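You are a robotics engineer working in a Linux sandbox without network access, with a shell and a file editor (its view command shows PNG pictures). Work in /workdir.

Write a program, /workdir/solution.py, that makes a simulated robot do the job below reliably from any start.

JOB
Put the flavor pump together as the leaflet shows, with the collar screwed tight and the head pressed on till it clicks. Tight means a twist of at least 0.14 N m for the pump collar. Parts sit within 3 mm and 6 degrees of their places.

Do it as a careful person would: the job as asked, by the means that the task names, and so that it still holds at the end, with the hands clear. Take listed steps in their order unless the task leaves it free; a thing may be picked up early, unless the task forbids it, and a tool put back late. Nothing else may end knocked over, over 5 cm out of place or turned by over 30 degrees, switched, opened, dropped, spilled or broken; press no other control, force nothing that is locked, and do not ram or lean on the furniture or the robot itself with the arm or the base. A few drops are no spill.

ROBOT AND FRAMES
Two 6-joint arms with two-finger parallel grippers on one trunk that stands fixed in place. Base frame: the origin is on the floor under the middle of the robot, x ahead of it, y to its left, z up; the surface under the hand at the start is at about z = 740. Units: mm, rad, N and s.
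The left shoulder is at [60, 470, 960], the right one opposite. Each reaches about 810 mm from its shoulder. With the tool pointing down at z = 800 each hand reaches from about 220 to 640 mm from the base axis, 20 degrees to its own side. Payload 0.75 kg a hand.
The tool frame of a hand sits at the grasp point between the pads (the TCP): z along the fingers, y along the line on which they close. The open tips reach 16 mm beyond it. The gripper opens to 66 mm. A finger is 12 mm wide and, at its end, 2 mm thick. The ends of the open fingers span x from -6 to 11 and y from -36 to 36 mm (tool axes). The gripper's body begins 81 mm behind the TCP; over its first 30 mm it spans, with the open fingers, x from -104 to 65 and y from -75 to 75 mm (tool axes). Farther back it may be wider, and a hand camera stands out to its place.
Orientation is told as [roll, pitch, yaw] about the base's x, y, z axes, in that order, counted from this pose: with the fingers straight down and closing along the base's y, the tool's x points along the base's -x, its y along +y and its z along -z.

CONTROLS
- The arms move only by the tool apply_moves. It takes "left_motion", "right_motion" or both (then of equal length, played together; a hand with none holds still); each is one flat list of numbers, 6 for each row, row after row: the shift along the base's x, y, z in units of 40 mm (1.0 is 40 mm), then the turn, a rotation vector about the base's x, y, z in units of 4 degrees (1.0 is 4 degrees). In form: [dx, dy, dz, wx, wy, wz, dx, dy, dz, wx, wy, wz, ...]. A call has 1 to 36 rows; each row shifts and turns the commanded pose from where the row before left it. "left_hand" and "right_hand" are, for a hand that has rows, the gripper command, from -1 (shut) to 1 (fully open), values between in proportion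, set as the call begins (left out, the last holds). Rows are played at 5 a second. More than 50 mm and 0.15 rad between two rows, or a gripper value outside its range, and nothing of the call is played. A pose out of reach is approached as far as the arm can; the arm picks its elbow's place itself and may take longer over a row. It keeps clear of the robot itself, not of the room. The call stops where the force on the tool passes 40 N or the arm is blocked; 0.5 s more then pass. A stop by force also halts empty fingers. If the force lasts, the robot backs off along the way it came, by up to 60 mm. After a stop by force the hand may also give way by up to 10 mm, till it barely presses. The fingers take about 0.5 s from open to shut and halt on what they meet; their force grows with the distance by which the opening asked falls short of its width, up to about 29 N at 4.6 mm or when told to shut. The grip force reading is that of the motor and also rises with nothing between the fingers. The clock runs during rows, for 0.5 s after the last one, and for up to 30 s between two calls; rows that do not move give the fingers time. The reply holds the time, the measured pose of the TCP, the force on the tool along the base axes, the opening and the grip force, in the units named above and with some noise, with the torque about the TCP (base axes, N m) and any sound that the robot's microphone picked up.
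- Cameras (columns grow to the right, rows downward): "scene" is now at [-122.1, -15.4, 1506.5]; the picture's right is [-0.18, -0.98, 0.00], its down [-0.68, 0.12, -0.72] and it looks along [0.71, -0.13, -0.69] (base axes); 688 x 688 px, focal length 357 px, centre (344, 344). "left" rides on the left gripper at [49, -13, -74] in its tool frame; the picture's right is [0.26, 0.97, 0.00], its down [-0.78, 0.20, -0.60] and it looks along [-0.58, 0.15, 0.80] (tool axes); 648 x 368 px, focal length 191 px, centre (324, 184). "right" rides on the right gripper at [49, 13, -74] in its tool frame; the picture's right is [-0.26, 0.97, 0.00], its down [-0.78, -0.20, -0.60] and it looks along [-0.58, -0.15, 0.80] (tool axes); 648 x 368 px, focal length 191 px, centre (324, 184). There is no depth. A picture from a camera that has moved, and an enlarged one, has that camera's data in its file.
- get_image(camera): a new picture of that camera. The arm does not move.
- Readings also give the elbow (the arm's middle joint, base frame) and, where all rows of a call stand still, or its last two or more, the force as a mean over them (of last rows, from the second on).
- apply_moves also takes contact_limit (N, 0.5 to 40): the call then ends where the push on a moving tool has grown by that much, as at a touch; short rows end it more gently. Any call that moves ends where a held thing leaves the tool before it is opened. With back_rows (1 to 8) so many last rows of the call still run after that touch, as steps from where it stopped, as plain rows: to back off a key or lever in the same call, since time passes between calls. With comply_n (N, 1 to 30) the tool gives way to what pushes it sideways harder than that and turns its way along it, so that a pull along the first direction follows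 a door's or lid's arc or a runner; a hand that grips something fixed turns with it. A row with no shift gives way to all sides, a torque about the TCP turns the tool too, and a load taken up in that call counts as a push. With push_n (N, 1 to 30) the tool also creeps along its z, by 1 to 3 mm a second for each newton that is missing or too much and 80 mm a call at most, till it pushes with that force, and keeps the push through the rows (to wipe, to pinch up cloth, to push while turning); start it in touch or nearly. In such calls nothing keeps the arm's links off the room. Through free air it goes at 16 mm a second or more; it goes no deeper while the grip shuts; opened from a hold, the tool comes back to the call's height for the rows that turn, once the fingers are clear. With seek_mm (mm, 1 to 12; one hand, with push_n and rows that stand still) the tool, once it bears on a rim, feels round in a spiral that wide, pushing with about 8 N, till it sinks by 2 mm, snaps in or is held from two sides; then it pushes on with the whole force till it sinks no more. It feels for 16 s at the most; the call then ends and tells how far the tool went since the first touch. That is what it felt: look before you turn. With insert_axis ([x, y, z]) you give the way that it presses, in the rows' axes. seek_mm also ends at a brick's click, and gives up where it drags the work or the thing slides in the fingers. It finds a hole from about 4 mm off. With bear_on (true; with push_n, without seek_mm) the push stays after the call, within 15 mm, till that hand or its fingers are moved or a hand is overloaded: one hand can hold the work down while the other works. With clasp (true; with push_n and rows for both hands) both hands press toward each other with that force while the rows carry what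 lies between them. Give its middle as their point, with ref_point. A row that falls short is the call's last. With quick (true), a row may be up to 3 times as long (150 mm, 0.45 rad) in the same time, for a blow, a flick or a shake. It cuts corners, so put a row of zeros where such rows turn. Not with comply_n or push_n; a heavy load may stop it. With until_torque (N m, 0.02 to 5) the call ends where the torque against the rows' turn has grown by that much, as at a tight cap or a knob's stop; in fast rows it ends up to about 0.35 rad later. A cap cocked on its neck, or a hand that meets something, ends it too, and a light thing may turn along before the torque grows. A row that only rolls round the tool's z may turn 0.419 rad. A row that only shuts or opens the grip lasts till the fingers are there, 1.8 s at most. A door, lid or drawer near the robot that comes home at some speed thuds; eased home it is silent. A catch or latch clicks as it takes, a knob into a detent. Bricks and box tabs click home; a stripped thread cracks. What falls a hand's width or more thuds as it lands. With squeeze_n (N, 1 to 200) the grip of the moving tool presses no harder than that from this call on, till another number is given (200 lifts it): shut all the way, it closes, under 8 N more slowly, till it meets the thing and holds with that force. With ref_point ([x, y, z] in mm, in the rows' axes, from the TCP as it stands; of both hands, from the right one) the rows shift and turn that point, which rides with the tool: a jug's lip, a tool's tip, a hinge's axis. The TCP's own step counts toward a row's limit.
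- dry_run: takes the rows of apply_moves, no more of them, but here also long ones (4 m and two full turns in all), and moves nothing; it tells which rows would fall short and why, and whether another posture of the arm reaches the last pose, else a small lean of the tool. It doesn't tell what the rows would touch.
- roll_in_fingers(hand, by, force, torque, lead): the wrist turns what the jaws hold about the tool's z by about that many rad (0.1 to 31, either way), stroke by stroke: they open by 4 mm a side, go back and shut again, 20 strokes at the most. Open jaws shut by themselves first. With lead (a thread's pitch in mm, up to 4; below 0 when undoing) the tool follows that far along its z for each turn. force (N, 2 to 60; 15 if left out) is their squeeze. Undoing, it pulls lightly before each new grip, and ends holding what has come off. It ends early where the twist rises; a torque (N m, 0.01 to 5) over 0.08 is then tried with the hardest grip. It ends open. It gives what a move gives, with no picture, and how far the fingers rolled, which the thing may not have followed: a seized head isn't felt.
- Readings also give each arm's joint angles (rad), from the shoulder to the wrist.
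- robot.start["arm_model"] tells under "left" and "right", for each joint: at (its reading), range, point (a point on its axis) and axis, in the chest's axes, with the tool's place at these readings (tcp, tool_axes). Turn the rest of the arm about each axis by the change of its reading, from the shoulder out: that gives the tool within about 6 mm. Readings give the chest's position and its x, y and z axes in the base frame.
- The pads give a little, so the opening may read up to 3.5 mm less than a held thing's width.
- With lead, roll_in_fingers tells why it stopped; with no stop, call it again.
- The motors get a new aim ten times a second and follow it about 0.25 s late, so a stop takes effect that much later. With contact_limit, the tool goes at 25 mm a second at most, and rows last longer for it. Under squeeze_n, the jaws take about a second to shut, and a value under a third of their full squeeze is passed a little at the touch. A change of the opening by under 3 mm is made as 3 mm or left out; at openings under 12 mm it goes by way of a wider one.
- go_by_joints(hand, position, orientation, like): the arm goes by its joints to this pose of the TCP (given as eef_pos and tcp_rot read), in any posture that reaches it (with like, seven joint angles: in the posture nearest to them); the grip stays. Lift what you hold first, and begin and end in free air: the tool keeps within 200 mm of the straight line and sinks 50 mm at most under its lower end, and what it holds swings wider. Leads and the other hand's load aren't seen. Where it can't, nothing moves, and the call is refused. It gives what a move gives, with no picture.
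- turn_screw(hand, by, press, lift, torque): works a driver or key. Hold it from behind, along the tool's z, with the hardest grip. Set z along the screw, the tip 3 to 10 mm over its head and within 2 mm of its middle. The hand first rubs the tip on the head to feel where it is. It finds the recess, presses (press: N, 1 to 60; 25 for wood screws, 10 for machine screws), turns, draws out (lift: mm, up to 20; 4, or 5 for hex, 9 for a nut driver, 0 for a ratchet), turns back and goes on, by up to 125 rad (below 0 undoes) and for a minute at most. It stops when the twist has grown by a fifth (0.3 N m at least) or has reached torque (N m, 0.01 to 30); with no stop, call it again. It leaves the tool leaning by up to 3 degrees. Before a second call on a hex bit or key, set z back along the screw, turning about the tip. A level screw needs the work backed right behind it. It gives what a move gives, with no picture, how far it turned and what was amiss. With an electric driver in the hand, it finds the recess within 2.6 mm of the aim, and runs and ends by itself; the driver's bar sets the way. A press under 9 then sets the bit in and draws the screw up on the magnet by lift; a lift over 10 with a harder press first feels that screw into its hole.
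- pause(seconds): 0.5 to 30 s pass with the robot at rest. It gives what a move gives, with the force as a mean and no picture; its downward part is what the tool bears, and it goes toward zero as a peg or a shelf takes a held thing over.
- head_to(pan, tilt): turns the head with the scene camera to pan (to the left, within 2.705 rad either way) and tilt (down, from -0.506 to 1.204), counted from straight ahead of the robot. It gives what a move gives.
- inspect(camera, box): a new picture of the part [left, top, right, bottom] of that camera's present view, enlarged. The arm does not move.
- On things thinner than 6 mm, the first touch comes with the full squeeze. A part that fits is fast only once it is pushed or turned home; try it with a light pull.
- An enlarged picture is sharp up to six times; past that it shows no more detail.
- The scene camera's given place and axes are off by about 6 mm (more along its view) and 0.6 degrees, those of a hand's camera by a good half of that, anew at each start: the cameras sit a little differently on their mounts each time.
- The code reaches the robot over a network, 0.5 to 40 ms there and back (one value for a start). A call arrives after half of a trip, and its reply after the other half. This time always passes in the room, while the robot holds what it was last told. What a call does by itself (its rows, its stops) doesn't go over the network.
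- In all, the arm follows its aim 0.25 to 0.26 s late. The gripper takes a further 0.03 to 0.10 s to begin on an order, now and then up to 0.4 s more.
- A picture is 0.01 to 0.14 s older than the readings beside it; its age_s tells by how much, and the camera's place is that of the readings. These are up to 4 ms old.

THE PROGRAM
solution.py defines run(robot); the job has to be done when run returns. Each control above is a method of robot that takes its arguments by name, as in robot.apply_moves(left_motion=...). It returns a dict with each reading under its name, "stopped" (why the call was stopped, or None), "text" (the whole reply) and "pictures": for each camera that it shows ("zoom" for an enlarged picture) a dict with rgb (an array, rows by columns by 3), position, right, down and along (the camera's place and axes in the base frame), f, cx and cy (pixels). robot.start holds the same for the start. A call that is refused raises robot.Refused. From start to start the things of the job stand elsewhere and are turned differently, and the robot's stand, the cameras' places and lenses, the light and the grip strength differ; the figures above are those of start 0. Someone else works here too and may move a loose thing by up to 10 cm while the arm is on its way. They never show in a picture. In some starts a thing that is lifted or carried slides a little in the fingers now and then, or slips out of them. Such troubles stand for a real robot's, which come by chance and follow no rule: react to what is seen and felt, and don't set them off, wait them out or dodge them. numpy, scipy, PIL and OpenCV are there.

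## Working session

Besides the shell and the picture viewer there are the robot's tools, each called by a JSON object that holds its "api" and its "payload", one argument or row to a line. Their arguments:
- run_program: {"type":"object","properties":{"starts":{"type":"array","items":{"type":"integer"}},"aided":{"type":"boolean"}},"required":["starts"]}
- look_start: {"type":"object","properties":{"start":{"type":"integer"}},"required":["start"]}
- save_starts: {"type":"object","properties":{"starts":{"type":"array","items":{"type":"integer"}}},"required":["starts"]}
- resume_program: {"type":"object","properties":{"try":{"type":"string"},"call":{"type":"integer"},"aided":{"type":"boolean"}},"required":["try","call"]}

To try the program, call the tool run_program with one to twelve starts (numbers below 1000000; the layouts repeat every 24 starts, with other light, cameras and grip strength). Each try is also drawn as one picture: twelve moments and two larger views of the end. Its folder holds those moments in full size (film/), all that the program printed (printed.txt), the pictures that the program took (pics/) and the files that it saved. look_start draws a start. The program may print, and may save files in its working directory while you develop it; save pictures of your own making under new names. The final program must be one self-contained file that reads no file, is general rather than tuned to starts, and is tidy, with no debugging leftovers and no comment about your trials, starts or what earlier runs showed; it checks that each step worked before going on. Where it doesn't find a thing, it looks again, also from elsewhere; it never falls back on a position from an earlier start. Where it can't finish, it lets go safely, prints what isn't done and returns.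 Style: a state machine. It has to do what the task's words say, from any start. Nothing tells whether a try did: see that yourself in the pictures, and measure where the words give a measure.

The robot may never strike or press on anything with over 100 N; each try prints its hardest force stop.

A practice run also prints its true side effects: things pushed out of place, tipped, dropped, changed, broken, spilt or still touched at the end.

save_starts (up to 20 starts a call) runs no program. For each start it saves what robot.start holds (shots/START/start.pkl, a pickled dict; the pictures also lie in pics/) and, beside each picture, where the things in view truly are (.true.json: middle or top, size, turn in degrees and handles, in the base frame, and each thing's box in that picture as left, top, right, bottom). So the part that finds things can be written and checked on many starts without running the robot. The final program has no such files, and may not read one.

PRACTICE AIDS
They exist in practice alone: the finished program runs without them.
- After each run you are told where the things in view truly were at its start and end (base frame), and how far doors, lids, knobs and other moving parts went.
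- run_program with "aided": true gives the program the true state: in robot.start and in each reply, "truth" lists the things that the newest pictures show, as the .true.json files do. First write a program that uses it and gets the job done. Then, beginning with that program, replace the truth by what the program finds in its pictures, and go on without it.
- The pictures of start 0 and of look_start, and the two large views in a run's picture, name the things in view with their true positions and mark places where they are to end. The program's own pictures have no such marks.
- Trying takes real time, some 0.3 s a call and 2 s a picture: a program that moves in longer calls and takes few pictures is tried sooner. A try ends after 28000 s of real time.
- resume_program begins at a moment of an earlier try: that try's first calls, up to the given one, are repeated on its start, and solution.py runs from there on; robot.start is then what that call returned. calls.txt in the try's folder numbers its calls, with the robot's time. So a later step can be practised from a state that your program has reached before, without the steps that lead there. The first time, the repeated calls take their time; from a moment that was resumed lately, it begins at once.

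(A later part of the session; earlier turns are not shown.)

```bash
cd /workdir/dev; cat kin.py vis.py
```

```text
import numpy as np
from scipy.spatial.transform import Rotation

UP = np.array([0.0, 0.0, 1.0])
TOOL_DOWN = np.diag([-1.0, 1.0, -1.0])


def turn(vector):
    return Rotation.from_rotvec(vector).as_matrix()


def turn_of(matrix):
    return Rotation.from_matrix(matrix).as_rotvec()


def about(axis, angle):
    c, s = np.cos(angle), np.sin(angle)
    i, j = (axis + 1) % 3, (axis + 2) % 3
    m = np.eye(3)
    m[i, i], m[i, j], m[j, i], m[j, j] = c, -s, s, c
    return m


def pose(point, axes=None):
    m = np.eye(4)
    m[:3, 3] = point
    if axes is not None:
        m[:3, :3] = axes
    return m


def inv(m):
    return pose(-m[:3, :3].T @ m[:3, 3], m[:3, :3].T)


def apply(m, points):
    return np.asarray(points) @ m[:3, :3].T + m[:3, 3]


def wrap(angle, period=2 * np.pi):
    return (angle + period / 2) % period - period / 2


def tool_axes(yaw, tilt):
    """Fingers leaning from straight down by tilt towards the heading yaw, closing level."""
    return about(2, yaw) @ about(1, -tilt) @ TOOL_DOWN


class Kinematics:
    """Waist, shoulder, elbow and a ball wrist; joint angles as read, without the unused third."""

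    def __init__(self, model, chest):
        points, at = np.array(model["point"]), model["at"]
        self.shoulder = points[1] + chest
        self.upper = np.linalg.norm(points[3] - points[1])
        self.fore = np.linalg.norm(points[5] - points[3])
        self.hand = np.linalg.norm(model["tcp"] - points[5])
        self.crook = np.arccos((points[3] - points[1])[2] / self.upper) - at[1]
        self.side = np.sign(model["axis"][0][2])
        self.limits = np.delete(np.array(model["range"]), 2, axis=0)

    def chain(self, q):
        """Tool pose, and a point on and the direction of each joint's axis."""
        s = self.side
        waist = about(2, s * q[0])
        elbow = self.shoulder + waist @ about(1, q[1] + self.crook) @ UP * self.upper
        fore = waist @ about(1, q[1] + q[2])
        wrist = elbow + fore[:, 2] * self.fore
        rolled = fore @ about(2, s * q[3])
        axes = rolled @ about(1, q[4]) @ about(2, s * q[5])
        points = np.array([self.shoulder, self.shoulder, elbow, wrist, wrist, wrist])
        lines = np.array([s * UP, waist[:, 1], waist[:, 1], s * fore[:, 2], rolled[:, 1], s * axes[:, 2]])
        return pose(wrist + axes[:, 2] * self.hand, axes), points, lines

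    def forward(self, q):
        return self.chain(q)[0]

    def inverse(self, tool):
        """Joint angles for a tool pose, with the elbow up and the wrist bent forward, or None."""
        s = self.side
        d = tool[:3, 3] - tool[:3, 2] * self.hand - self.shoulder
        span = np.linalg.norm(d)
        bend = (span ** 2 - self.upper ** 2 - self.fore ** 2) / (2 * self.upper * self.fore)
        if abs(bend) >= 1:
            return None
        bend = np.arccos(bend)
        heading = np.arctan2(d[1], d[0])
        lean = np.arccos(d[2] / span) - np.arctan2(self.fore * np.sin(bend), self.upper + self.fore * np.cos(bend))
        m = (about(2, heading) @ about(1, lean + bend)).T @ tool[:3, :3]
        pitch = np.arccos(np.clip(m[2, 2], -1, 1))
        a, b = np.arctan2(m[1, 2], m[0, 2]), np.arctan2(m[2, 1], -m[2, 0])
        return np.array([s * heading, lean - self.crook, bend + self.crook, s * a, pitch, s * b])
import cv2


def unit(vectors):
    return vectors / np.maximum(np.linalg.norm(vectors, axis=-1, keepdims=True), 1e-9)


def nudge(x):
    """Small rigid motion: three shifts and a rotation vector."""
    return pose(x[:3], turn(x[3:6]))


class Loft:
    """Body swept along z. Its section is a core rectangle grown by the profile's radius."""

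    def __init__(self, profile, rims=(), core=(0, 0), at=(0, 0, 0), axes=None, sides=True):
        self.profile = np.array(profile, float)
        self.rims = [self.profile[i] for i in rims]
        self.core = np.array(core, float)
        self.frame = pose(at, axes)
        self.sides = sides

    def holds(self, points, margin):
        p = apply(inv(self.frame), points)
        radius, z = self.profile.T
        out = np.maximum(np.abs(p[..., :2]) - self.core, 0)
        return ((p[..., 2] > z[0] + margin) & (p[..., 2] < z[-1] - margin)
                & (np.hypot(out[..., 0], out[..., 1]) < np.interp(p[..., 2], z, radius) - margin))

    def distance(self, points):
        p = apply(inv(self.frame), points)
        radius, z = self.profile.T
        out = np.maximum(np.abs(p[..., :2]) - self.core, 0)
        beside = np.hypot(out[..., 0], out[..., 1]) - np.interp(p[..., 2], z, radius)
        beyond = np.maximum(z[0] - p[..., 2], p[..., 2] - z[-1])
        return np.hypot(np.maximum(beside, 0), np.maximum(beyond, 0)) + np.minimum(np.maximum(beside, beyond), 0)

    def skin(self, step):
        radius, z = self.profile.T
        levels = np.linspace(z[0], z[-1], int((z[-1] - z[0]) / step) + 2)
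        return apply(self.frame, np.vstack([self.rim(np.interp(h, z, radius), h, step)[0] for h in levels]))

    def rim(self, radius, z, step):
        count = 4 * int(np.ceil(max(np.pi * radius / 2 / step, 2)))
        a = (np.arange(count) + 0.5) * 2 * np.pi / count
        out = np.column_stack([np.cos(a), np.sin(a)])
        points, normals = [out * radius + np.sign(out) * self.core], [out]
        for k in (0, 1):
            count = int(2 * self.core[1 - k] / step)
            run = ((np.arange(count) + 0.5) / max(count, 1) * 2 - 1) * self.core[1 - k]
            for s in (-1, 1):
                out = np.tile(np.eye(2)[k] * s, (count, 1))
                points.append(out * (self.core[k] + radius) + np.outer(run, np.eye(2)[1 - k]))
                normals.append(out)
        points, normals = np.vstack(points), np.vstack(normals)
        return (np.column_stack([points, np.full(len(points), z)]),
                np.column_stack([-normals[:, 1], normals[:, 0], np.zeros(len(points))]))

    def flanks(self, eye, step):
        for (r0, z0), (r1, z1) in zip(self.profile[:-1], self.profile[1:]):
            count = int(np.hypot(r1 - r0, z1 - z0) / step + 0.5)
            if z1 - z0 < 0.2 or not count:
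                continue
            t = (np.arange(count) + 0.5) / count
            for corner in {(sx * self.core[0], sy * self.core[1]) for sx in (-1, 1) for sy in (-1, 1)}:
                d = eye[:2] - corner
                cosine = (r0 + (r1 - r0) / (z1 - z0) * (eye[2] - z0)) / max(np.hypot(*d), 1e-6)
                for s in (-1, 1) if abs(cosine) < 1 else ():
                    a = np.arctan2(d[1], d[0]) + s * np.arccos(cosine)
                    out = np.array([np.cos(a), np.sin(a)])
                    if (out * corner >= 0).all():
                        way = np.append(out * (r1 - r0), z1 - z0)
                        yield (np.append(corner + out * r0, z0) + np.outer(t, way),
                               np.tile(way / np.linalg.norm(way), (count, 1)))

    def edges(self, eye, step):
        found = [self.rim(r, z, step) for r, z in self.rims]
        if self.sides:
            found += self.flanks(apply(inv(self.frame), eye), step)
        return [(apply(self.frame, p), t @ self.frame[:3, :3].T) for p, t in found]


class Coil(Loft):
    """Right-handed spring; its wire has the given heights at whole and part turns."""

    def __init__(self, radius, wire, turns, heights):
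        super().__init__([(radius + wire, heights[0] - wire), (radius + wire, heights[-1] + wire)])
        self.radius, self.wire, self.turns, self.heights = radius, wire, turns, heights

    def edges(self, eye, step):
        u = np.arange(0, self.turns[-1], max(step, 1.0) * 1.5 / (2 * np.pi * self.radius))
        a = 2 * np.pi * u
        middle = np.column_stack([self.radius * np.cos(a), self.radius * np.sin(a), np.interp(u, self.turns, self.heights)])
        tangents = unit(np.gradient(middle, axis=0))
        out = unit(np.cross(tangents, eye - middle)) * self.wire
        return [(middle + out, tangents), (middle - out, tangents)]


class Sphere(Loft):
    def __init__(self, radius):
        a = np.linspace(0, np.pi, 9)
        super().__init__(np.column_stack([np.sin(a), 1 - np.cos(a)]) * radius)
        self.radius = radius

    def edges(self, eye, step):
        way = eye - UP * self.radius
        axes = np.linalg.svd(way[None])[2][[1, 2, 0]].T
        points, tangents = self.rim(self.radius * (1 + 0.5 * self.radius ** 2 / (way @ way)), 0, step)
        return [(points @ axes.T + UP * self.radius, tangents @ axes.T)]


class Shape:
    def __init__(self, solids, hollows=(), clear=False):
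        self.solids, self.hollows, self.clear = solids, hollows, clear
        self.skin = np.vstack([solid.skin(8) for solid in solids])
        self.middle = (self.skin.min(0) + self.skin.max(0)) / 2
        self.radius = np.linalg.norm(self.skin - self.middle, axis=1).max()

    def distance(self, points):
        return np.min([solid.distance(points) for solid in self.solids], axis=0)

    def holds(self, points, margin=0.0):
        inside = np.any([s.holds(points, margin) for s in self.solids], axis=0)
        for hollow in self.hollows:
            inside &= ~hollow.holds(points, -margin - 0.01)
        return inside

    def hides(self, points, eye, margin=0.25):
        ways = eye - points
        lengths = np.linalg.norm(ways, axis=1)[:, None]
        steps = np.minimum(np.cumsum(np.linspace(0.7, 6.0, 70)), lengths) / lengths
        return self.holds(points[:, None] + steps[..., None] * ways[:, None], margin).any(1)

    def edges(self, eye, step):
        found = [e for loft in [*self.solids, *self.hollows] for e in loft.edges(eye, step)]
        points, tangents = np.vstack([p for p, _ in found]), np.vstack([t for _, t in found])
        seen = np.ones(len(points), bool) if isinstance(self.solids[0], Coil) else ~self.hides(points, eye)
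        return points[seen], tangents[seen]


class Picture:
    def __init__(self, data):
        self.rgb = data["rgb"]
        self.f, self.centre = data["f"], np.array([data["cx"], data["cy"]]) - 0.5
        u, _, vt = np.linalg.svd(np.array([data["right"], data["down"], data["along"]]).T)
        self.pose = pose(data["position"], u @ vt)
        self.size = np.array(self.rgb.shape[1::-1])
        self.blocked = np.zeros(self.rgb.shape[:2], np.uint8)
        r, g, b = np.moveaxis(np.log(self.rgb.astype(np.float32) + 25), 2, 0)
        self.tone = cv2.GaussianBlur(np.dstack([(r + g + b) / 3, r - g, g - b]), (0, 0), 0.8)
        self.maps = {}

    def pixels(self, points):
        """Pixels of points given in the camera's frame."""
        return self.centre + self.f * points[..., :2] / np.maximum(points[..., 2:], 1.0)

    def sample(self, pixels, image=None):
        pixels = pixels.astype(np.float32)
        return cv2.remap(self.tone if image is None else image, pixels[..., 0], pixels[..., 1],
                         cv2.INTER_LINEAR, borderMode=cv2.BORDER_REPLICATE)

    def outline(self, shape, frame, screens=(), spacing=6.0):
        """Edge points of a shape at frame in the camera that no screen hides: points, pixels, normals."""
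        eye = inv(frame)[:3, 3]
        points, tangents = shape.edges(eye, spacing * max(np.linalg.norm(eye), 60) / self.f)
        seen = apply(frame, points)
        pixels = self.pixels(seen)
        run = self.pixels(apply(frame, points + 0.05 * tangents)) - pixels
        length = np.linalg.norm(run, axis=1)
        keep = (seen[:, 2] > 15) & (pixels > 3).all(1) & (pixels < self.size - 4).all(1)
        keep &= length * seen[:, 2] > 0.01 * self.f
        index = np.round(pixels[keep]).astype(int)
        keep[keep] = self.blocked[index[:, 1], index[:, 0]] == 0
        for screen, place in screens:
            middle, ways = apply(place, screen.middle), unit(seen)
            near = keep & (np.linalg.norm(middle - ways * (ways @ middle)[:, None], axis=1) < screen.radius)
            if near.any():
                keep[near] = ~screen.hides(apply(inv(place), seen[near]), inv(place)[:3, 3])
        return points[keep], pixels[keep], (run[keep] / length[keep, None]) @ [[0, 1], [-1, 0]]

    def steps_across(self, pixels, normals, reach):
        """Edges on each point's normal: their offsets and their weights from 0 to 1."""
        offsets = np.arange(-reach - 2, reach + 3, dtype=float)
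        line = pixels[:, None] + offsets[:, None] * normals[:, None]
        along = normals @ [[0, 1], [-1, 0]]
        strips = [self.sample(line + k * along[:, None]) for k in (-2.5, -1.2, 0, 1.2, 2.5)]
        profile = np.mean(strips, axis=0)
        across = np.linalg.norm(profile[:, 2:] - profile[:, :-2], axis=2) / 2
        askew = np.linalg.norm(strips[4] - strips[0], axis=2)[:, 2:-2] / 5
        low, mid, high = across[:, :-2], across[:, 1:-1], across[:, 2:]
        peak = (mid > low) & (mid >= high)
        shift = np.where(peak, 0.5 * (low - high) / np.minimum(low - 2 * mid + high, -1e-9), 0)
        return offsets[2:-2] + shift, peak * mid ** 2 / (mid ** 2 + 0.012 ** 2 + 8 * askew ** 2)

    def edge_maps(self, blur):
        """How much each pixel looks like an edge, for twelve directions of the normal."""
        if blur in self.maps:
            return self.maps[blur]
        tone = cv2.GaussianBlur(self.tone, (0, 0), 0.6 * blur)
        gx, gy = (cv2.Sobel(tone, cv2.CV_32F, *d) / 8 for d in ((1, 0), (0, 1)))
        xx, xy, yy = (gx * gx).sum(2), (gx * gy).sum(2), (gy * gy).sum(2)
        maps = self.maps[blur] = []
        for a in np.arange(12) * np.pi / 12:
            c, s = np.float32(np.cos(a)), np.float32(np.sin(a))
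            across = c * c * xx + 2 * c * s * xy + s * s * yy
            m = across / (across + 10 * (xx + yy - across) + (0.008 / blur) ** 2)
            maps.append(cv2.GaussianBlur(m, (0, 0), 0.7 * blur))
        return maps


def sweep(picture, outlines, reach, blur=1.5):
    """Slides outlines over a picture: (score, index of the outline, shift) of each, best first."""
    maps = [np.pad(m, reach + 1, constant_values=0.1) for m in picture.edge_maps(blur)]
    found, n = [], 2 * reach + 1
    for index, (pixels, normals) in enumerate(outlines):
        if len(pixels) < 8:
            continue
        total = np.zeros((n, n), np.float32)
        bins = np.round(np.arctan2(normals[:, 1], normals[:, 0]) * 12 / np.pi).astype(int) % 12
        for (u, v), k in zip(np.round(pixels).astype(int) + 1, bins):
            total += maps[k][v:v + n, u:u + n]
        v, u = np.unravel_index(total.argmax(), total.shape)
        found.append((total[v, u] / len(pixels), index, np.array([u - reach, v - reach], float)))
    return sorted(found, key=lambda f: -f[0])


def linearise(sightings, spread, z):
    """For each sighting: its picture, outline and how the outline's pixels move with z."""
    moved = [sightings((z + 1e-3 * e) * spread) for e in np.eye(len(z))]
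    for k, (picture, shape, frame, *screens) in enumerate(sightings(z * spread)):
        points, pixels, normals = picture.outline(shape, frame, *screens)
        slopes = np.stack([picture.pixels(apply(m[k][2], points)) - pixels for m in moved], axis=2) / 1e-3
        scale = picture.f / max(apply(frame, points)[:, 2].mean(), 20) if len(points) else 1.0
        yield picture, pixels, normals, slopes, scale


def catch(sightings, spread):
    """A first guess for fit: each outline is slid over its picture as far as the prior allows."""
    seen = []
    for picture, pixels, normals, slopes, scale in linearise(sightings, spread, np.zeros(len(spread))):
        if len(pixels) >= 12:
            slope = slopes.mean(0)
            reach = int(np.clip(2.5 * np.linalg.norm(slope, axis=1).max(), 3, 110))
            _, _, shift = sweep(picture, [(pixels, normals)], reach, float(np.clip(np.round(0.4 * scale), 1, 4)))[0]
            seen.append((slope / (0.5 * scale + 1), shift / (0.5 * scale + 1)))
    z, weights = np.zeros(len(spread)), np.ones(len(seen))
    for _ in range(5 if seen else 0):
        info = np.eye(len(z)) + sum(w * s.T @ s for w, (s, _) in zip(weights, seen))
        z = np.linalg.solve(info, sum(w * s.T @ d for w, (s, d) in zip(weights, seen)))
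        weights = [1 / (1 + np.sum((s @ z - d) ** 2) / 2) for s, d in seen]
    return z * spread


def fit(sightings, spread, start=None, widths=(5, 3, 2, 1.2, 0.8)):
    """Moves outlines onto the pictures' edges.

    sightings(x) lists (picture, shape, frame in the camera, screens if any) for parameters x, whose
    prior is a zero-mean Gaussian of the given spread. Returns x, its information matrix and, for each
    sighting, the share of its outline that found an edge (NaN where too little of it is in view).
    """
    spread = np.asarray(spread, float)
    z = np.zeros(len(spread)) if start is None else start / spread
    for width in widths:
        blocks = [(np.einsum("ik,ikj->ij", normals, slopes), *picture.steps_across(pixels, normals, int(3 * width + 2)))
                  if len(pixels) >= 8 else None
                  for picture, pixels, normals, slopes, _ in linearise(sightings, spread, z)]
        step = np.zeros(len(z))
        for _ in range(6):
            info, pull, shares = np.eye(len(z)), -z.copy(), []
            for block in blocks:
                if block is None:
                    shares.append(np.nan)
                    continue
                slopes, offsets, weights = block
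                near = weights * np.exp(-0.5 * ((offsets - (slopes @ step)[:, None]) / width) ** 2)
                shares.append(near.max(1).mean())
                near = near / (near.sum(1, keepdims=True) + 0.15) / (4 * width ** 2)
                info += (slopes.T * near.sum(1)) @ slopes
                pull += slopes.T @ (near * offsets).sum(1)
            step = np.linalg.solve(info, pull)
        z = z + step
    return z * spread, info / np.outer(spread, spread), np.array(shares)


class Fingers:
    """The straight edges by which the fingers show in their own hand's camera."""

    LINES = [((3.6, 0.1, 16.3), (-1.0, -0.1, 15.9), 4),
             ((-2.7, 0.1, 14.0), (-22.5, 5.65, -40.3), 24),
             ((7.05, 1.94, 17.3), (13.8, 15.0, -14.4), 20)]
    HULLS = [[(5, 0, 17), (-2.5, 0, 16.5), (5, 2, 17), (-26, 6, -47), (-22, 24, -47), (17, 6, -37), (17, 23, -37)],
             [(x, y, z) for x, z in ((16, -36), (22, -41), (26, -50), (22, -58), (17, -70), (-29, -57), (-26, -47))
              for y in (6.5, 28.5)]]

    def __init__(self, gap):
        self.gap = gap

    def spread(self, points):
        points = np.asarray(points, float) + [0, self.gap / 2, 0]
        return points, points * [1, -1, 1]

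    def edges(self, eye, step):
        runs = [p for a, b, count in self.LINES for p in self.spread(np.linspace(a, b, count))]
        return np.vstack(runs), np.vstack([np.gradient(p, axis=0) / np.linalg.norm(p[1] - p[0]) for p in runs])

    def block(self, picture, frame, margin=1.2):
        for hull in self.HULLS:
            for points in self.spread(hull):
                block_hull(picture, apply(frame, points), margin * picture.f / np.linalg.norm(frame[:3, 3]))


def block_hull(picture, points, margin):
    hull = cv2.convexHull(np.clip(picture.pixels(points), -3e4, 3e4).astype(np.int32))
    cv2.fillConvexPoly(picture.blocked, hull, 1)
    cv2.polylines(picture.blocked, [hull], True, 1, int(2 * margin + 1))
```

```bash
cd /workdir/dev; cat arm.py shapes.py eyes.py
```

```text
TOOL_SHIFT = pose([0.9, 0.4, -2.2])
FRICTION = np.array([1.6, 0, 4.0, 0, 1.0, 0]) * 1e-3
SAG = {1: -0.009, -1: -0.038}
SLACK = np.array([0.3, 0.3, 1.5, 0.015, 0.015, 0.015])


def between(a, b):
    """Shift and rotation vector, in base axes, that take pose a to pose b."""
    return np.append(b[:3, 3] - a[:3, 3], turn_of(b[:3, :3] @ a[:3, :3].T))


def shifted(m, shift):
    return pose(m[:3, 3] + shift, m[:3, :3])


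def jacobian(point, points, lines):
    return np.vstack([np.cross(lines, point - points).T, lines.T])


class Link:
    """The robot, with its newest readings."""

    def __init__(self, robot):
        self.robot, self.readings = robot, dict(robot.start)

    def __call__(self, control, **arguments):
        reply = getattr(self.robot, control)(**arguments)
        self.readings.update(reply)
        return reply


class Arm:
    """One arm. Poses are true poses: the readings corrected by the joints' offsets."""

    def __init__(self, link, side):
        self.link, self.side = link, side
        self.kin = Kinematics(link.readings["arm_model"][side], np.round(link.readings["chest position"]))
        self.offsets = np.zeros(6)
        self.lag = np.array([0, 0, -0.005, 0, -0.002, 0])
        self.sag = dict(SAG)
        self.anchor()

    def reading(self, name):
        return self.link.readings[f"{self.side}_{name}"]

    def read_pose(self):
        return pose(self.reading("eef_pos"), Rotation.from_euler("xyz", self.reading("tcp_rot")).as_matrix() @ TOOL_DOWN)

    def joints(self):
        """Joint readings, sharpened by the finer reading of the tool's place."""
        q = np.delete(self.reading("joint angles"), 2)
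        tool, points, lines = self.kin.chain(q)
        weights = np.repeat([1 / 150, 1.0], 3)
        slopes = jacobian(tool[:3, 3], points, lines) * weights[:, None]
        miss = between(tool, self.read_pose()) * weights
        return q + np.linalg.solve(slopes.T @ slopes + 0.02 * np.eye(6), slopes.T @ miss)

    def tool(self, q=None):
        return self.kin.forward((self.joints() if q is None else q) + self.offsets) @ TOOL_SHIFT

    def solve(self, tool):
        q = self.kin.inverse(tool @ inv(TOOL_SHIFT))
        return None if q is None else q - self.offsets

    def anchor(self):
        """Gives the robot an aim that holds the arm where it is, so that its aim is known from here on."""
        self.way = np.zeros(6)
        self.aim = self.lead(self.joints(), self.way)
        tool = self.kin.forward(self.aim)
        self.link("go_by_joints", hand=self.side, position=tool[:3, 3].tolist(), like=self.reading("joint angles"),
                  orientation=Rotation.from_matrix(tool[:3, :3] @ TOOL_DOWN).as_euler("xyz").tolist())

    def lever(self, q):
        """How far the wrist is out from the shoulder, in units of its usual reach."""
        return np.hypot(*(self.kin.chain(q)[1][3] - self.kin.shoulder)[:2]) / 550

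    def lead(self, q, way):
        """The aim that holds the joints at q when they have come the given way."""
        aim = q + self.lag + way * FRICTION
        aim[1] = q[1] + np.interp(way[1], [-1, 1], [self.sag[-1], self.sag[1]]) * self.lever(q)
        return aim

    def learn(self, before):
        """Takes the joints' lag behind their aim from a move through free air."""
        q = self.joints()
        self.lag = np.clip(self.lag + 0.4 * (self.aim - q - self.way * FRICTION - self.lag), -0.018, 0.012)
        if abs(self.way[1]) == 1:
            way = int(self.way[1])
            sag = (self.aim[1] - q[1]) / self.lever(q)
            if (q[1] - before[1]) * way > 0.003 or (sag - self.sag[way]) * way > 0:
                self.sag[way] = np.clip((sag + self.sag[way]) / 2, SAG[way] - 0.012, SAG[way] + 0.012)

    def push(self):
        """The upward force on the tool, as the shoulder feels it."""
        tool, points, lines = self.kin.chain(self.joints())
        slope = jacobian(tool[:3, 3], points, lines)[:, 1]
        return slope @ np.append(self.reading("wrist_force"), 1000 * np.array(self.reading("torque"))) / slope[2]

    def play(self, aims, **options):
        """Sends joint aims as rows; False where the robot stopped short."""
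        steps = [self.aim]
        for aim in aims:
            way = between(self.kin.forward(steps[-1]), self.kin.forward(aim))
            count = int(max(np.linalg.norm(way[:3]) / 42, np.linalg.norm(way[3:]) / 0.13)) + 1
            steps += list(np.linspace(steps[-1], aim, count + 1)[1:])
        for first in range(0, len(steps) - 1, 36):
            batch = steps[first:first + 37]
            poses = [self.kin.forward(q) for q in batch]
            rows = np.array([between(a, b) for a, b in zip(poses, poses[1:])]) / np.repeat([40, np.radians(4)], 3)
            reply = self.link("apply_moves", **{f"{self.side}_motion": rows.ravel().tolist()}, **options)
            if reply["stopped"] or "out of reach" in reply["text"]:
                self.anchor()
                return False
            self.aim = batch[-1]
        return True

    def follow(self, path, speed=1.0, **options):
        """Runs through joint postures in even rows, leading each joint by its sag and its friction."""
        aims, last = [self.aim], self.joints()
        for q in path:
            self.way = np.clip(self.way + (q - last) / 0.003, -1, 1)
            aims += [self.lead(last + 0.1 * (q - last), self.way), self.lead(q, self.way)]
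            last = q
        aims = np.array(aims)
        places = np.array([self.kin.forward(q)[:3, 3] for q in aims])
        turns = np.abs(np.diff(aims, axis=0))
        lengths = np.maximum.reduce([np.linalg.norm(np.diff(places, axis=0), axis=1) / 25,
                                     turns.max(1) / 0.07, turns.sum(1) / 0.14, np.full(len(turns), 1e-6)])
        marks = np.append(0, np.cumsum(lengths)) / speed
        times = np.linspace(0, marks[-1], int(marks[-1]) + 2)[1:]
        rows = np.column_stack([np.interp(times, marks, column) for column in aims.T])
        return self.play([*rows, rows[-1]], **options)

    def line(self, start, goal):
        """Postures along a straight line, or None where it leaves the reach."""
        way = between(start, goal)
        count = int(max(np.linalg.norm(way[:3]) / 10, np.linalg.norm(way[3:]) / 0.05)) + 1
        path = [self.solve(pose(start[:3, 3] + t * way[:3], turn(t * way[3:]) @ start[:3, :3]))
                for t in np.linspace(0, 1, count + 1)[1:]]
        return None if any(q is None for q in path) else path

    def slide(self, goal, speed=0.4, **options):
        path = self.line(self.tool(), goal)
        return path is not None and self.follow(path, speed, **options)

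    def park(self):
        """Eases the shoulder to the middle of its friction, where it doesn't creep."""
        if self.way[1]:
            self.way[1] = 0
            aim = self.aim.copy()
            aim[1] = self.lead(self.joints(), self.way)[1]
            self.play([aim, aim])

    def miss(self, goal, point):
        return between(self.tool() @ pose(point), goal @ pose(point))

    def jog(self, move, point, resting=(), **options):
        """A small move of a point of the tool, made without the resting joints."""
        q = self.joints()
        slopes = jacobian(apply(self.tool(q), point), *self.kin.chain(q + self.offsets)[1:]) / SLACK[:, None]
        slopes[:, list(resting)] = 0
        step = np.linalg.solve(slopes.T @ slopes + np.eye(6) / 0.03 ** 2, slopes.T @ (move / SLACK))
        way = np.where(np.abs(step) > 2e-4, np.sign(step), self.way * (np.arange(6) != 1))
        aim = self.aim + step + (way - self.way) * FRICTION
        if way[1] != self.way[1]:
            aim[1] = self.lead(q + step, way * 0.85)[1]
        self.way = way
        return self.play([aim, aim], **options)

    def settle(self, goal, point=(0, 0, 0), level=0.5, height=1.2, rounds=14):
        """Brings a point of the tool to where it is in the pose goal, in free air."""
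        for _ in range(rounds):
            miss, before = self.miss(goal, point), self.joints()
            off, turned = np.hypot(*miss[:2]), np.abs(miss[3:]).max()
            TRACE.append([0, *miss[:3], self.push(), self.way[1], 1e3 * (self.aim - before)[1], 1e3 * self.sag[1], 1e3 * self.sag[-1], self.lever(before)])
            if off < level and abs(miss[2]) < height and turned < 0.015:
                return True
            resting = [0] * int(off < 1.5 and turned < 0.02) + [1] * int(abs(miss[2]) < height)
            gain = 0.55 if off < 1.5 else 0.85
            if not self.jog(miss * [gain, gain, 0.85, 0.4, 0.4, 0.4], point, resting):
                break
            self.learn(before)
        return False

    def sink(self, goal, point=(0, 0, 0), steer=0.0, force=3.5, stride=2.0):
        """Lowers a point of the tool to where it is in goal, or till it presses with force.

        It is steered for the first steer mm. Returns the height that is left.
        """
        top = -self.miss(goal, point)[2]
        for _ in range(int(top / stride) + 15):
            miss = self.miss(goal, point)
            TRACE.append([1, *miss[:3], self.push(), self.way[1], 1e3 * (self.aim - self.joints())[1], *self.reading("wrist_force")])
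            if miss[2] > -0.7 or self.push() > force:
                break
            steered = top + miss[2] < steer
            drop = min(stride if steered else 1.5 * stride, max(-miss[2], 1.5))
            if not self.jog(np.array([*miss[:2] * 0.5 * steered, -drop, 0, 0, 0]), point):
                break
        return -self.miss(goal, point)[2]

    def gap(self):
        return self.reading("finger_gap")

    def grip(self, gap, **options):
        self.park()
        self.play([self.aim] * 5, **{f"{self.side}_hand": float(np.clip(gap / 33 - 1, -1, 1))}, **options)
        return self.gap()
TABLE = 740.0

STAND = Shape([Loft([(12, 0), (12, 30)], rims=[1], core=(43, 73), sides=False)],
              [Loft([(4, 8), (4, 30)], rims=[1], core=(25.5, 25.5), at=(0, 42.5, 0), sides=False),
               Loft([(21.5, 20), (21.5, 30)], rims=[1], at=(0, -34.7, 0), sides=False)])
BLOCK = Shape([Loft([(6, 0), (6, 34)], rims=[0, 1], core=(89, 24))])
JAR = Shape([Loft([(6, 0), (6, 83)], rims=[0, 1], core=(22, 22)), Loft([(17.3, 83), (17.3, 105)], rims=[1])],
            [Loft([(14.2, 80), (14.2, 105)], rims=[1], sides=False)], clear=True)
BARREL = Shape([Loft([(4, 0), (4, 29), (12.5, 37.3), (12.5, 110)], rims=[2, 3]), Loft([(17.5, 94), (17.5, 97)], rims=[0, 1])],
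               [Loft([(9.3, 40), (9.3, 109), (10.4, 110)], rims=[1], sides=False)], clear=True)
BALL = Shape([Sphere(6.0)])
SPRING = Shape([Loft([(8.8, 0), (8.8, 37.6)], rims=[0, 1])], clear=True)
PLUNGER = Shape([Loft([(9, 0), (9, 13)], rims=[0, 1]), Loft([(5, 13), (5, 73), (4, 74)], rims=[2])])
COLLAR = Shape([Loft([(22.4, 0), (22.4, 34)], rims=[0, 1])],
               [Loft([(5.55, 0), (5.55, 33), (6.6, 34)], rims=[1, 2], sides=False)])
RING = Shape([Loft([(11, 0), (11, 14)], rims=[0, 1])],
             [Loft([(5.4, 0), (5.4, 13), (6.45, 14)], rims=[1, 2], sides=False)])
CUP = Shape([Loft([(19.5, 0), (23.5, 51.3)], rims=[0, 1])], [Loft([(18.5, 1), (22.4, 51.3)], rims=[1], sides=False)])
HEAD = Shape([Loft([(13.7, 0), (13.7, 14), (14.6, 14.1), (17, 25.8), (14, 28)], rims=[0, 3, 4]),
              Loft([(3.55, 17), (3.55, 66)], at=(0, 0, 20.5), axes=about(0, np.pi / 2 + 0.03)),
              Loft([(3.55, 0), (3.55, 9)], rims=[0], at=(0, -77, 0))])
def rigid(axes):
    u, _, vt = np.linalg.svd(axes)
    return u @ vt


RIGHT_MOUNT = pose([48.6, 13, -74], rigid(np.array([[-0.257, 0.9664, 0], [-0.7747, -0.206, -0.5977],
                                                    [-0.5777, -0.1536, 0.8017]]).T))
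MOUNTS = {"right": RIGHT_MOUNT, "left": np.diag([1, -1, 1, 1]) @ RIGHT_MOUNT @ np.diag([-1, 1, 1, 1])}


def on_table(x, y, yaw):
    return pose([x, y, TABLE], about(2, yaw))


class Camera:
    def __init__(self, link, name):
        self.link, self.name = link, name
        self.whole = Picture(link.robot.start["pictures"][name])

    def shoot(self, points=None, margin=1.15):
        """A new picture, enlarged round the given points of the room if there are any."""
        size = self.whole.size
        if points is not None:
            pixels = self.whole.pixels(apply(inv(self.place()), points))
            half = np.clip((np.ptp(pixels, axis=0) / size).max() * margin, 1 / 6, 1) * size / 2
            middle = np.clip((pixels.min(0) + pixels.max(0)) / 2, half, size - half)
            box = np.clip(np.round([middle - half, middle + half]), 0, size)
        if points is None or half[0] > 0.45 * size[0]:
            picture = Picture(self.link("get_image", camera=self.name)["pictures"][self.name])
        else:
            picture = Picture(self.link("inspect", camera=self.name, box=box.ravel().tolist())["pictures"]["zoom"])
        picture.pose = self.place()
        return picture


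class SceneCamera(Camera):
    def __init__(self, link):
        super().__init__(link, "scene")
        self.pose = self.whole.pose

    def place(self):
        return self.pose


class HandCamera(Camera):
    def __init__(self, link, arm):
        super().__init__(link, arm.side)
        self.arm, self.mount = arm, MOUNTS[arm.side]

    def place(self):
        return self.arm.tool() @ self.mount

    def shoot(self, points=None, margin=1.15, mask=True):
        picture = super().shoot(points, margin)
        picture.joints = self.arm.joints()
        if mask:
            Fingers(self.arm.reading("finger_gap")).block(picture, inv(self.mount))
        return picture

    def find_mount(self, pictures):
        """Finds how the camera sits on the hand from the open fingers."""
        fingers = Fingers(self.arm.reading("finger_gap"))
        nominal = MOUNTS[self.name]
        x, _, shares = fit(lambda x: [(p, fingers, inv(nominal @ nudge(x))) for p in pictures],
                           [2, 2, 3.5, 0.005, 0.005, 0.005], widths=(6, 4, 2, 1.2, 0.8))
        self.mount = nominal @ nudge(x)
        for picture in pictures:
            fingers.block(picture, inv(self.mount))
        return np.mean(shares)


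def resect(picture, tool, mount, stand):
    """True tool pose from one picture of the stand, its covariance, and how well the outline fits."""
    def frame(x):
        return inv(tool @ nudge(x) @ mount) @ stand

    guesses = [np.array([0, 0, 0, a, b, c]) for a in (-0.05, 0, 0.05) for b in (-0.06, 0, 0.06) for c in (-0.05, 0, 0.05)]
    results = []
    for _, index, shift in sweep(picture, [picture.outline(STAND, frame(x))[1:] for x in guesses], 25)[:3]:
        start = guesses[index].copy()
        start[:3] = -mount[:3, :3] @ np.append(shift, 0) * apply(frame(start), [0, 0, 30])[2] / picture.f
        results.append(fit(lambda x: [(picture, STAND, frame(x))], [15] * 3 + [0.08] * 3, start, (4, 3, 2, 1.2, 0.8, 0.8)))
        if results[-1][2][0] > 0.7:
            break
    x, info, shares = max(results, key=lambda r: r[2][0])
    return tool @ nudge(x), np.linalg.inv(info), shares[0]


def find_offsets(arms, views, stand):
    """Joint offsets of both arms and the stand's pose, from tool poses seen relative to the stand."""
    spread = np.array([0.025, 0.015, 0.015, 0.06, 0.06, 0.06] * 2 + [15, 15, 0.03])

    def misses(z):
        x = z * spread
        found = [z]
        for arm, joints, seen, covariance in views:
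            k = 6 * arms.index(arm)
            tool = arm.kin.forward(joints + x[k:k + 6]) @ TOOL_SHIFT
            error = inv(stand @ pose([x[12], x[13], 0], about(2, x[14])) @ seen) @ tool
            noise = covariance + np.diag([0.8 ** 2] * 3 + [0.004 ** 2] * 3)
            found.append(np.linalg.solve(np.linalg.cholesky(noise), between(np.eye(4), error)))
        return np.concatenate(found)

    result = least_squares(misses, np.zeros(15), loss="soft_l1", f_scale=2.0)
    x = result.x * spread
    for k, arm in enumerate(arms):
        arm.offsets = x[6 * k:6 * k + 6]
    return stand @ pose([x[12], x[13], 0], about(2, x[14])), np.abs(result.fun[15:]).reshape(-1, 6).max(1)
```

```bash
cd /workdir/dev; cat world.py cell.py
```

```text
def lattice(corners, step):
    """Points through the hull of some corners, about step apart."""
    corners = np.array(corners, float)
    t = np.linspace(0, 1, 40)[:, None, None, None]
    points = (corners[:, None] * t + corners[None] * (1 - t)).reshape(-1, 3)
    return np.vstack([corners, points[np.unique(np.round(points / step), axis=0, return_index=True)[1]]])


def box(xs, ys, zs):
    return [(x, y, z) for x in xs for y in ys for z in zs]


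HAND_BOXES = [box((30, 68), (-32, 32), (-62, -105)), box((-35, 35), (-75, 75), (-81, -111)),
              box((-104, 38), (-40, 40), (-105, -200))]
HAND_POINTS = np.vstack([lattice(b, 22) for b in HAND_BOXES])
FINGER_POINTS = np.vstack([lattice(Fingers.HULLS[0], 7), lattice(Fingers.HULLS[1], 14)])
HAND = Shape([Loft([(10, -81), (10, 17)], core=(18, 52)), Loft([(20, -230), (20, -62)], core=(66, 55), at=(-18, 0, 0))])


def hand_points(gap):
    return np.vstack([*Fingers(gap).spread(FINGER_POINTS), HAND_POINTS])


class Thing:
    """A thing of the job. Its pose is in the room or, while it is held, in its holder's tool frame."""

    def __init__(self, name, shape, grips=(), symmetry=0.0, likeness=0.5):
        self.name, self.shape, self.grips, self.symmetry, self.likeness = name, shape, grips, symmetry, likeness
        self.pose, self.holder, self.pivot = None, None, np.eye(4)

    def place(self):
        return self.pose if self.holder is None else self.holder.tool() @ self.pose

    def skin(self):
        return apply(self.place(), self.shape.skin)


class Grip:
    """The fingers close on width at height on a part's axis, which crosses the pads at depth along them.

    A low grip is taken with the fingertips on the surface that the part stands on.
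    """

    def __init__(self, height, width, depth, low=False, squeeze=200, steepest=70):
        self.height, self.width, self.point = height, width, np.array([2.0, 0, depth])
        self.low, self.squeeze, self.steepest = low, squeeze, steepest

    def tool(self, spin, tilt):
        return pose(UP * self.height, tool_axes(spin, tilt)) @ pose(-self.point)


def clearance(points, obstacles):
    """Each point's distance from the table, the leaflet behind the work and the obstacles."""
    room = np.minimum(points[:, 2] - TABLE, 720 + 0.25 * (points[:, 2] - TABLE) - points[:, 0])
    for shape, place in obstacles:
        near = np.linalg.norm(points - apply(place, shape.middle), axis=1) < shape.radius + 40
        if near.any():
            room[near] = np.minimum(room[near], shape.distance(apply(inv(place), points[near])))
    return np.minimum(room, 40)


def strain(arm, q):
    """How badly a posture suits fine work; infinite where the arm can't take it."""
    if q is None or q[2] < 0.62 or q[4] < 0.25 or (np.abs(q - arm.kin.limits.mean(1)) > np.ptp(arm.kin.limits, axis=1) / 2 - 0.12).any():
        return np.inf
    stretch = 1 / np.sin(min(q[2] - arm.kin.crook, np.pi / 2)) - 1
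    return (stretch / 0.25) ** 2 + (max(0.55 - q[4], 0) / 0.15) ** 2 + (q[3] / 1.3) ** 4 + (q[5] / 2.0) ** 4


def route(arm, goal, points, obstacles, margin=18.0):
    """Joint postures to goal that keep the hand's points clear: straight if it can be, else over the top."""
    start = arm.joints()

    def room(q):
        return clearance(apply(arm.tool(q), points), obstacles).min()

    def raised(q, height):
        up = arm.solve(shifted(arm.tool(q), UP * min(height, 60)))
        up, left = (q, height) if up is None or up[2] < 0.6 or up[4] < 0.22 else (up, max(height - 60, 0))
        return [up, up - [0, left / 600, 0, 0, 0, 0]]

    def spaced(corners):
        for a, b in zip(corners, corners[1:]):
            count = int(np.abs(b - a).max() / 0.04) + 1
            yield from (a + (b - a) * (k + 1) / count for k in range(count))

    ends = [(arm.tool(q)[:3, 3], room(q)) for q in (start, goal)]
    best, most = None, -np.inf
    for first, last in ((0, 0), (40, 0), (0, 40), (40, 40), (90, 30), (30, 90), (90, 90), (160, 60), (60, 160), (170, 170), (260, 260)):
        path = list(spaced([start, *raised(start, first), *raised(goal, last)[::-1], goal]))
        spare = np.inf
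        for q in path:
            place = arm.tool(q)[:3, 3]
            need = min(margin, *(have - 2 + 0.25 * np.hypot(*(place - end)[:2]) for end, have in ends))
            spare = min(spare, room(q) - need)
            if spare < min(most, 0):
                break
        if spare >= 0:
            return path
        if spare > most:
            best, most = path, spare
    return best if most > -margin / 2 else None


class Plan:
    """One way to carry a part: the tool's pose in the part's frame as it takes it and as it leaves it."""

    def __init__(self, cost, arm, grip, take, leave):
        self.cost, self.arm, self.grip, self.take, self.leave = cost, arm, grip, take, leave


SPINS = np.radians(np.arange(-180, 180, 10))


def grip_costs(arm, part, place, grip, tilt, obstacles, rise=50):
    """Cost of holding the part at place from each spin round its axis."""
    points = hand_points(min(grip.width + 14, 66))
    grace = (12 if grip.low else 7) * np.clip((points[:, 2] + 30) / 40, 0, 1)
    costs = np.full(len(SPINS), np.inf)
    for k, spin in enumerate(SPINS):
        local = grip.tool(spin, tilt)
        tool = place @ local
        cost = strain(arm, arm.solve(tool))
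        if cost < 30:
            cost = max(cost, strain(arm, arm.solve(shifted(tool, UP * rise))))
        if cost < 30 and part.shape.distance(apply(local, points)).min() > 1.5:
            room = min((clearance(apply(shifted(tool, UP * up), points), obstacles) + grace).min() for up in (0, 20, 40))
            if room > 5:
                costs[k] = cost + (max(16 - room, 0) / 4) ** 2
    return costs


def plan_carry(arm, part, start, goal, obstacles):
    """The cheapest way for one arm to take the part from start to goal, or None."""
    apart = np.abs(wrap(SPINS[:, None] - SPINS, part.symmetry)) if part.symmetry else np.zeros((len(SPINS),) * 2)
    plans = []
    for rank, grip in enumerate(part.grips):
        tilts = np.radians(np.arange(10, 71, 5))
        leaves = [grip_costs(arm, part, goal, grip, tilt, obstacles) for tilt in tilts]
        for t, tilt in enumerate(tilts[tilts <= np.radians(grip.steepest)]):
            u = int(np.argmin(np.min(leaves, axis=1))) if part.shape is BALL else t
            if np.isfinite(leaves[u]).any():
                take = grip_costs(arm, part, start, grip, tilt, obstacles)
                base = rank + (1.8 * np.degrees(tilt) / grip.steepest) ** 2
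                total = np.where(apart < 0.01, base + take[:, None] + leaves[u], np.inf)
                i, j = np.unravel_index(total.argmin(), total.shape)
                if np.isfinite(total[i, j]):
                    plans.append(Plan(total[i, j], arm, grip, grip.tool(SPINS[i], tilt), grip.tool(SPINS[j], tilts[u])))
    return min(plans, key=lambda plan: plan.cost, default=None)
class Setback(Exception):
    """A step didn't come off."""


class Cell:
    """The robot with its cameras and what it knows of the things."""

    def __init__(self, robot):
        self.link = Link(robot)
        self.arms = [Arm(self.link, "left"), Arm(self.link, "right")]
        self.cameras = {arm: HandCamera(self.link, arm) for arm in self.arms}
        self.scene = SceneCamera(self.link)
        self.stand = Thing("stand", STAND, symmetry=2 * np.pi)
        self.block = Thing("block", BLOCK, symmetry=np.pi)
        self.jar = Thing("jar", JAR, [Grip(99, 36, 8)], np.pi / 2, 0.3)
        self.barrel = Thing("barrel", BARREL, [Grip(105.5, 25, 11)], likeness=0.35)
        self.ball = Thing("ball", BALL, [Grip(6, 12, 14.5, low=True, steepest=30)], likeness=0.3)
        self.spring = Thing("spring", SPRING, [Grip(30, 17.6, 6)], likeness=0.2)
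        self.plunger = Thing("plunger", PLUNGER, [Grip(52, 10, 5), Grip(64, 10, 5)])
        self.collar = Thing("collar", COLLAR, [Grip(22, 45, 4)])
        self.ring = Thing("ring", RING, [Grip(8, 22, 12, low=True)])
        self.cup = Thing("cup", CUP, [Grip(40, 46, 4, squeeze=10)])
        self.head = Thing("head", HEAD, [Grip(24, 34, 4)], 2 * np.pi)
        self.things = [self.stand, self.block, self.jar, self.barrel, self.ball, self.spring, self.plunger,
                       self.collar, self.ring, self.cup, self.head]

    def other(self, arm):
        return self.arms[1 - self.arms.index(arm)]

    def obstacles(self, *without):
        return [(t.shape, t.pose) for t in self.things if t.pose is not None and t.holder is None and t not in without]

    def travel(self, arm, tool, speed=1.0):
        goal = arm.solve(tool)
        points = np.vstack([hand_points(arm.gap())] + [apply(t.pose, t.shape.skin) for t in self.things if t.holder is arm])
        path = None if goal is None else route(arm, goal, points, self.obstacles() + [(HAND, self.other(arm).tool())])
        if path is None or not arm.follow(path, speed):
            raise Setback(f"the {arm.side} arm found no free way")

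    def rest(self, arm):
        side = np.sign(arm.kin.shoulder[1])
        tool = pose([370, 400 * side, 1030], tool_axes(-0.2 * side, 0.25))
        if np.linalg.norm(arm.tool()[:3, 3] - tool[:3, 3]) > 50:
            self.travel(arm, tool)

    def shoot(self, arm, points, margin=1.15):
        """A picture from a hand, with what the other hand hides masked out."""
        for a in self.arms:
            a.park()
        picture = self.cameras[arm].shoot(points, margin)
        picture.arm, picture.tools = arm, {a: a.tool() for a in self.arms}
        other = self.other(arm)
        frame = inv(picture.pose) @ picture.tools[other]
        if frame[2, 3] > 70:
            Fingers(other.gap()).block(picture, frame, 2.5)
        return picture

    def frames(self, picture, view, things, poses):
        for thing, place in zip(things, poses):
            if thing.holder is None:
                yield view @ place
            elif thing.holder is picture.arm:
                yield inv(self.cameras[picture.arm].mount) @ place
            else:
                yield view @ picture.tools[thing.holder] @ place

    def refine(self, pictures, spreads, lead, tag=""):
        """Fits things to pictures, in the frame of the arm lead. spreads: each thing's doubt round its pivot.

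        Returns for each thing its fitted pose and how well its outline fits.
        """
        things = list(spreads)
        rest = [t for t in self.things if t.pose is not None and t not in things and not t.shape.clear]
        doubts = [[0.25] * 3 + [0.0015] * 3 if p.arm is lead else [1.5] * 3 + [0.005] * 3 for p in pictures]
        spread = np.concatenate(list(spreads.values()) + doubts)
        fixed = [list(zip([t.shape for t in rest], self.frames(p, inv(p.pose), rest, [t.pose for t in rest]))) for p in pictures]

        def poses(x):
            return [t.pose @ t.pivot @ nudge(x[6 * k:6 * k + 6]) @ inv(t.pivot) for k, t in enumerate(things)]

        def sightings(x):
            found, places = [], poses(x)
            for k, picture in enumerate(pictures, len(things)):
                frames = list(self.frames(picture, inv(picture.pose @ nudge(x[6 * k:6 * k + 6])), things, places))
                for thing, frame in zip(things, frames):
                    screens = [(t.shape, f) for t, f in zip(things, frames) if t is not thing and not t.shape.clear]
                    found.append((picture, thing.shape, frame, screens + fixed[k - len(things)]))
            return found

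        results = [fit(sightings, spread, start, (5, 3, 2, 1.3, 1.0)) for start in (catch(sightings, spread), None)]
        x, _, shares = max(results, key=lambda r: np.nan_to_num(r[2]).sum())
        SHOW(tag, sightings(x), shares, x[:6 * len(things)])
        shares = shares.reshape(len(pictures), len(things))
        return {t: (p, np.nansum(s) / max(np.isfinite(s).sum(), 1)) for t, p, s in zip(things, poses(x), shares.T)}

    def watch(self, arm, target, busy):
        """Sets a hand up to look at the point target from the side, clear of the other hand's pose busy."""
        towards = target - arm.kin.shoulder
        points, obstacles = hand_points(66), self.obstacles() + [(HAND, shifted(busy, UP * up)) for up in (0, 60)]
        options = []
        for swing in np.radians([0, -15, 15, -30, 30, -45, 45]):
            for distance in (190, 220, 250, 290):
                heading = np.arctan2(towards[1], towards[0]) + swing
                tool = pose(np.zeros(3), tool_axes(heading, 0.6))
                eye = target - distance * (about(2, heading) @ about(1, 0.52))[:, 0]
                tool = shifted(tool, eye - apply(tool, self.cameras[arm].mount[:3, 3]))
                room = clearance(apply(tool, points), obstacles).min()
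                across = np.cos(heading - np.arctan2(busy[1, 2], busy[0, 2]))
                cost = 0.3 * strain(arm, arm.solve(tool)) + (max(40 - room, 0) / 8) ** 2 + distance / 60 + 6 * across ** 2
                options.append((cost if room > 18 else np.inf, len(options), tool))
        cost, _, tool = min(options)
        if not np.isfinite(cost):
            return False
        if arm.gap() < 60:
            arm.grip(66)
        if np.linalg.norm(arm.tool()[:3, 3] - tool[:3, 3]) > 25:
            self.travel(arm, tool)
        return True

    def study(self, part, arm, tools, spread):
        """Looks at a part from the given tool poses and takes its pose from these pictures."""
        pictures = []
        for tool in tools:
            self.travel(arm, tool)
            pictures.append(self.shoot(arm, part.skin(), 1.2 + 2.5 * spread[0] / part.shape.radius))
            place, share = self.refine(pictures, {part: spread}, arm, "study " + part.name)[part]
            if share < part.likeness:
                raise Setback(f"the {part.name} isn't where it was")
            part.pose = place

    def pick(self, part, plan):
        arm, grip = plan.arm, plan.grip
        if arm.gap() < 60:
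            arm.grip(66)
        part.pivot = pose(part.shape.middle)
        tool = part.pose @ plan.take
        back = -unit(tool[:3, 2] * [1, 1, 0])
        over = part.skin()[:, 2].max() + 20 - tool[2, 3]
        views = [shifted(tool, UP * (over + 35) + back * 35), shifted(tool, UP * over + back * 10)]
        self.study(part, arm, views, [4, 4, 2, 0.01, 0.01, 0.06 if part.symmetry else 1e-6])
        part.pose[:3, :3] = about(2, np.arctan2(part.pose[1, 0], part.pose[0, 0]))
        tool, point = part.pose @ plan.take, grip.point
        arm.grip(min(grip.width + 14, 66))
        arm.settle(shifted(tool, UP * over), point, 1.5, 4)
        arm.slide(shifted(tool, UP * 8))
        arm.settle(shifted(tool, UP * 8), point, 0.7, 3)
        left = arm.sink(shifted(tool, UP * (-6 if grip.low else 1)), point, steer=20, force=2.5)
        before = arm.miss(tool, point)
        gap = arm.grip(0, squeeze_n=grip.squeeze)
        held = inv(arm.tool()) @ part.pose @ plan.take @ inv(plan.leave)
        held[1, 3] -= apply(held, UP * grip.height)[1]
        part.holder, part.pose = arm, held
        part.pivot = pose(UP * grip.height, about(2, np.arctan2(-plan.leave[0, 1], plan.leave[1, 1])))
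        SAY("pick", part.name, "miss", before[:3], "gap", gap, arm.reading("grasp_force"), arm.miss(tool, point)[:3])
        arm.slide(shifted(tool, UP * 45))

    def align(self, part, target, mouth, tip, goal, pictures=None):
        """Finds the held part and the target together, by the part's own hand and the other one."""
        arm = part.holder
        ends = np.vstack([apply(target.pose, np.array(box((-20, 20), (-20, 20), (mouth - 22, mouth)))),
                          apply(part.place(), np.array(box((-14, 14), (-14, 14), (tip, tip + 20))))])
        pictures = [self.shoot(a, ends, 1.1) for a in (arm, self.other(arm))]
        target.pivot = pose(UP * mouth)
        found = self.refine(pictures, {part: [1.5, 0.4, 1.5, 0.01, 0.04, 0.02], target: [1.5, 1.5, 1.5, 0.01, 0.01, 0.005]}, arm, "align " + part.name)
        part.pose, target.pose = found[part][0], found[target][0]
```

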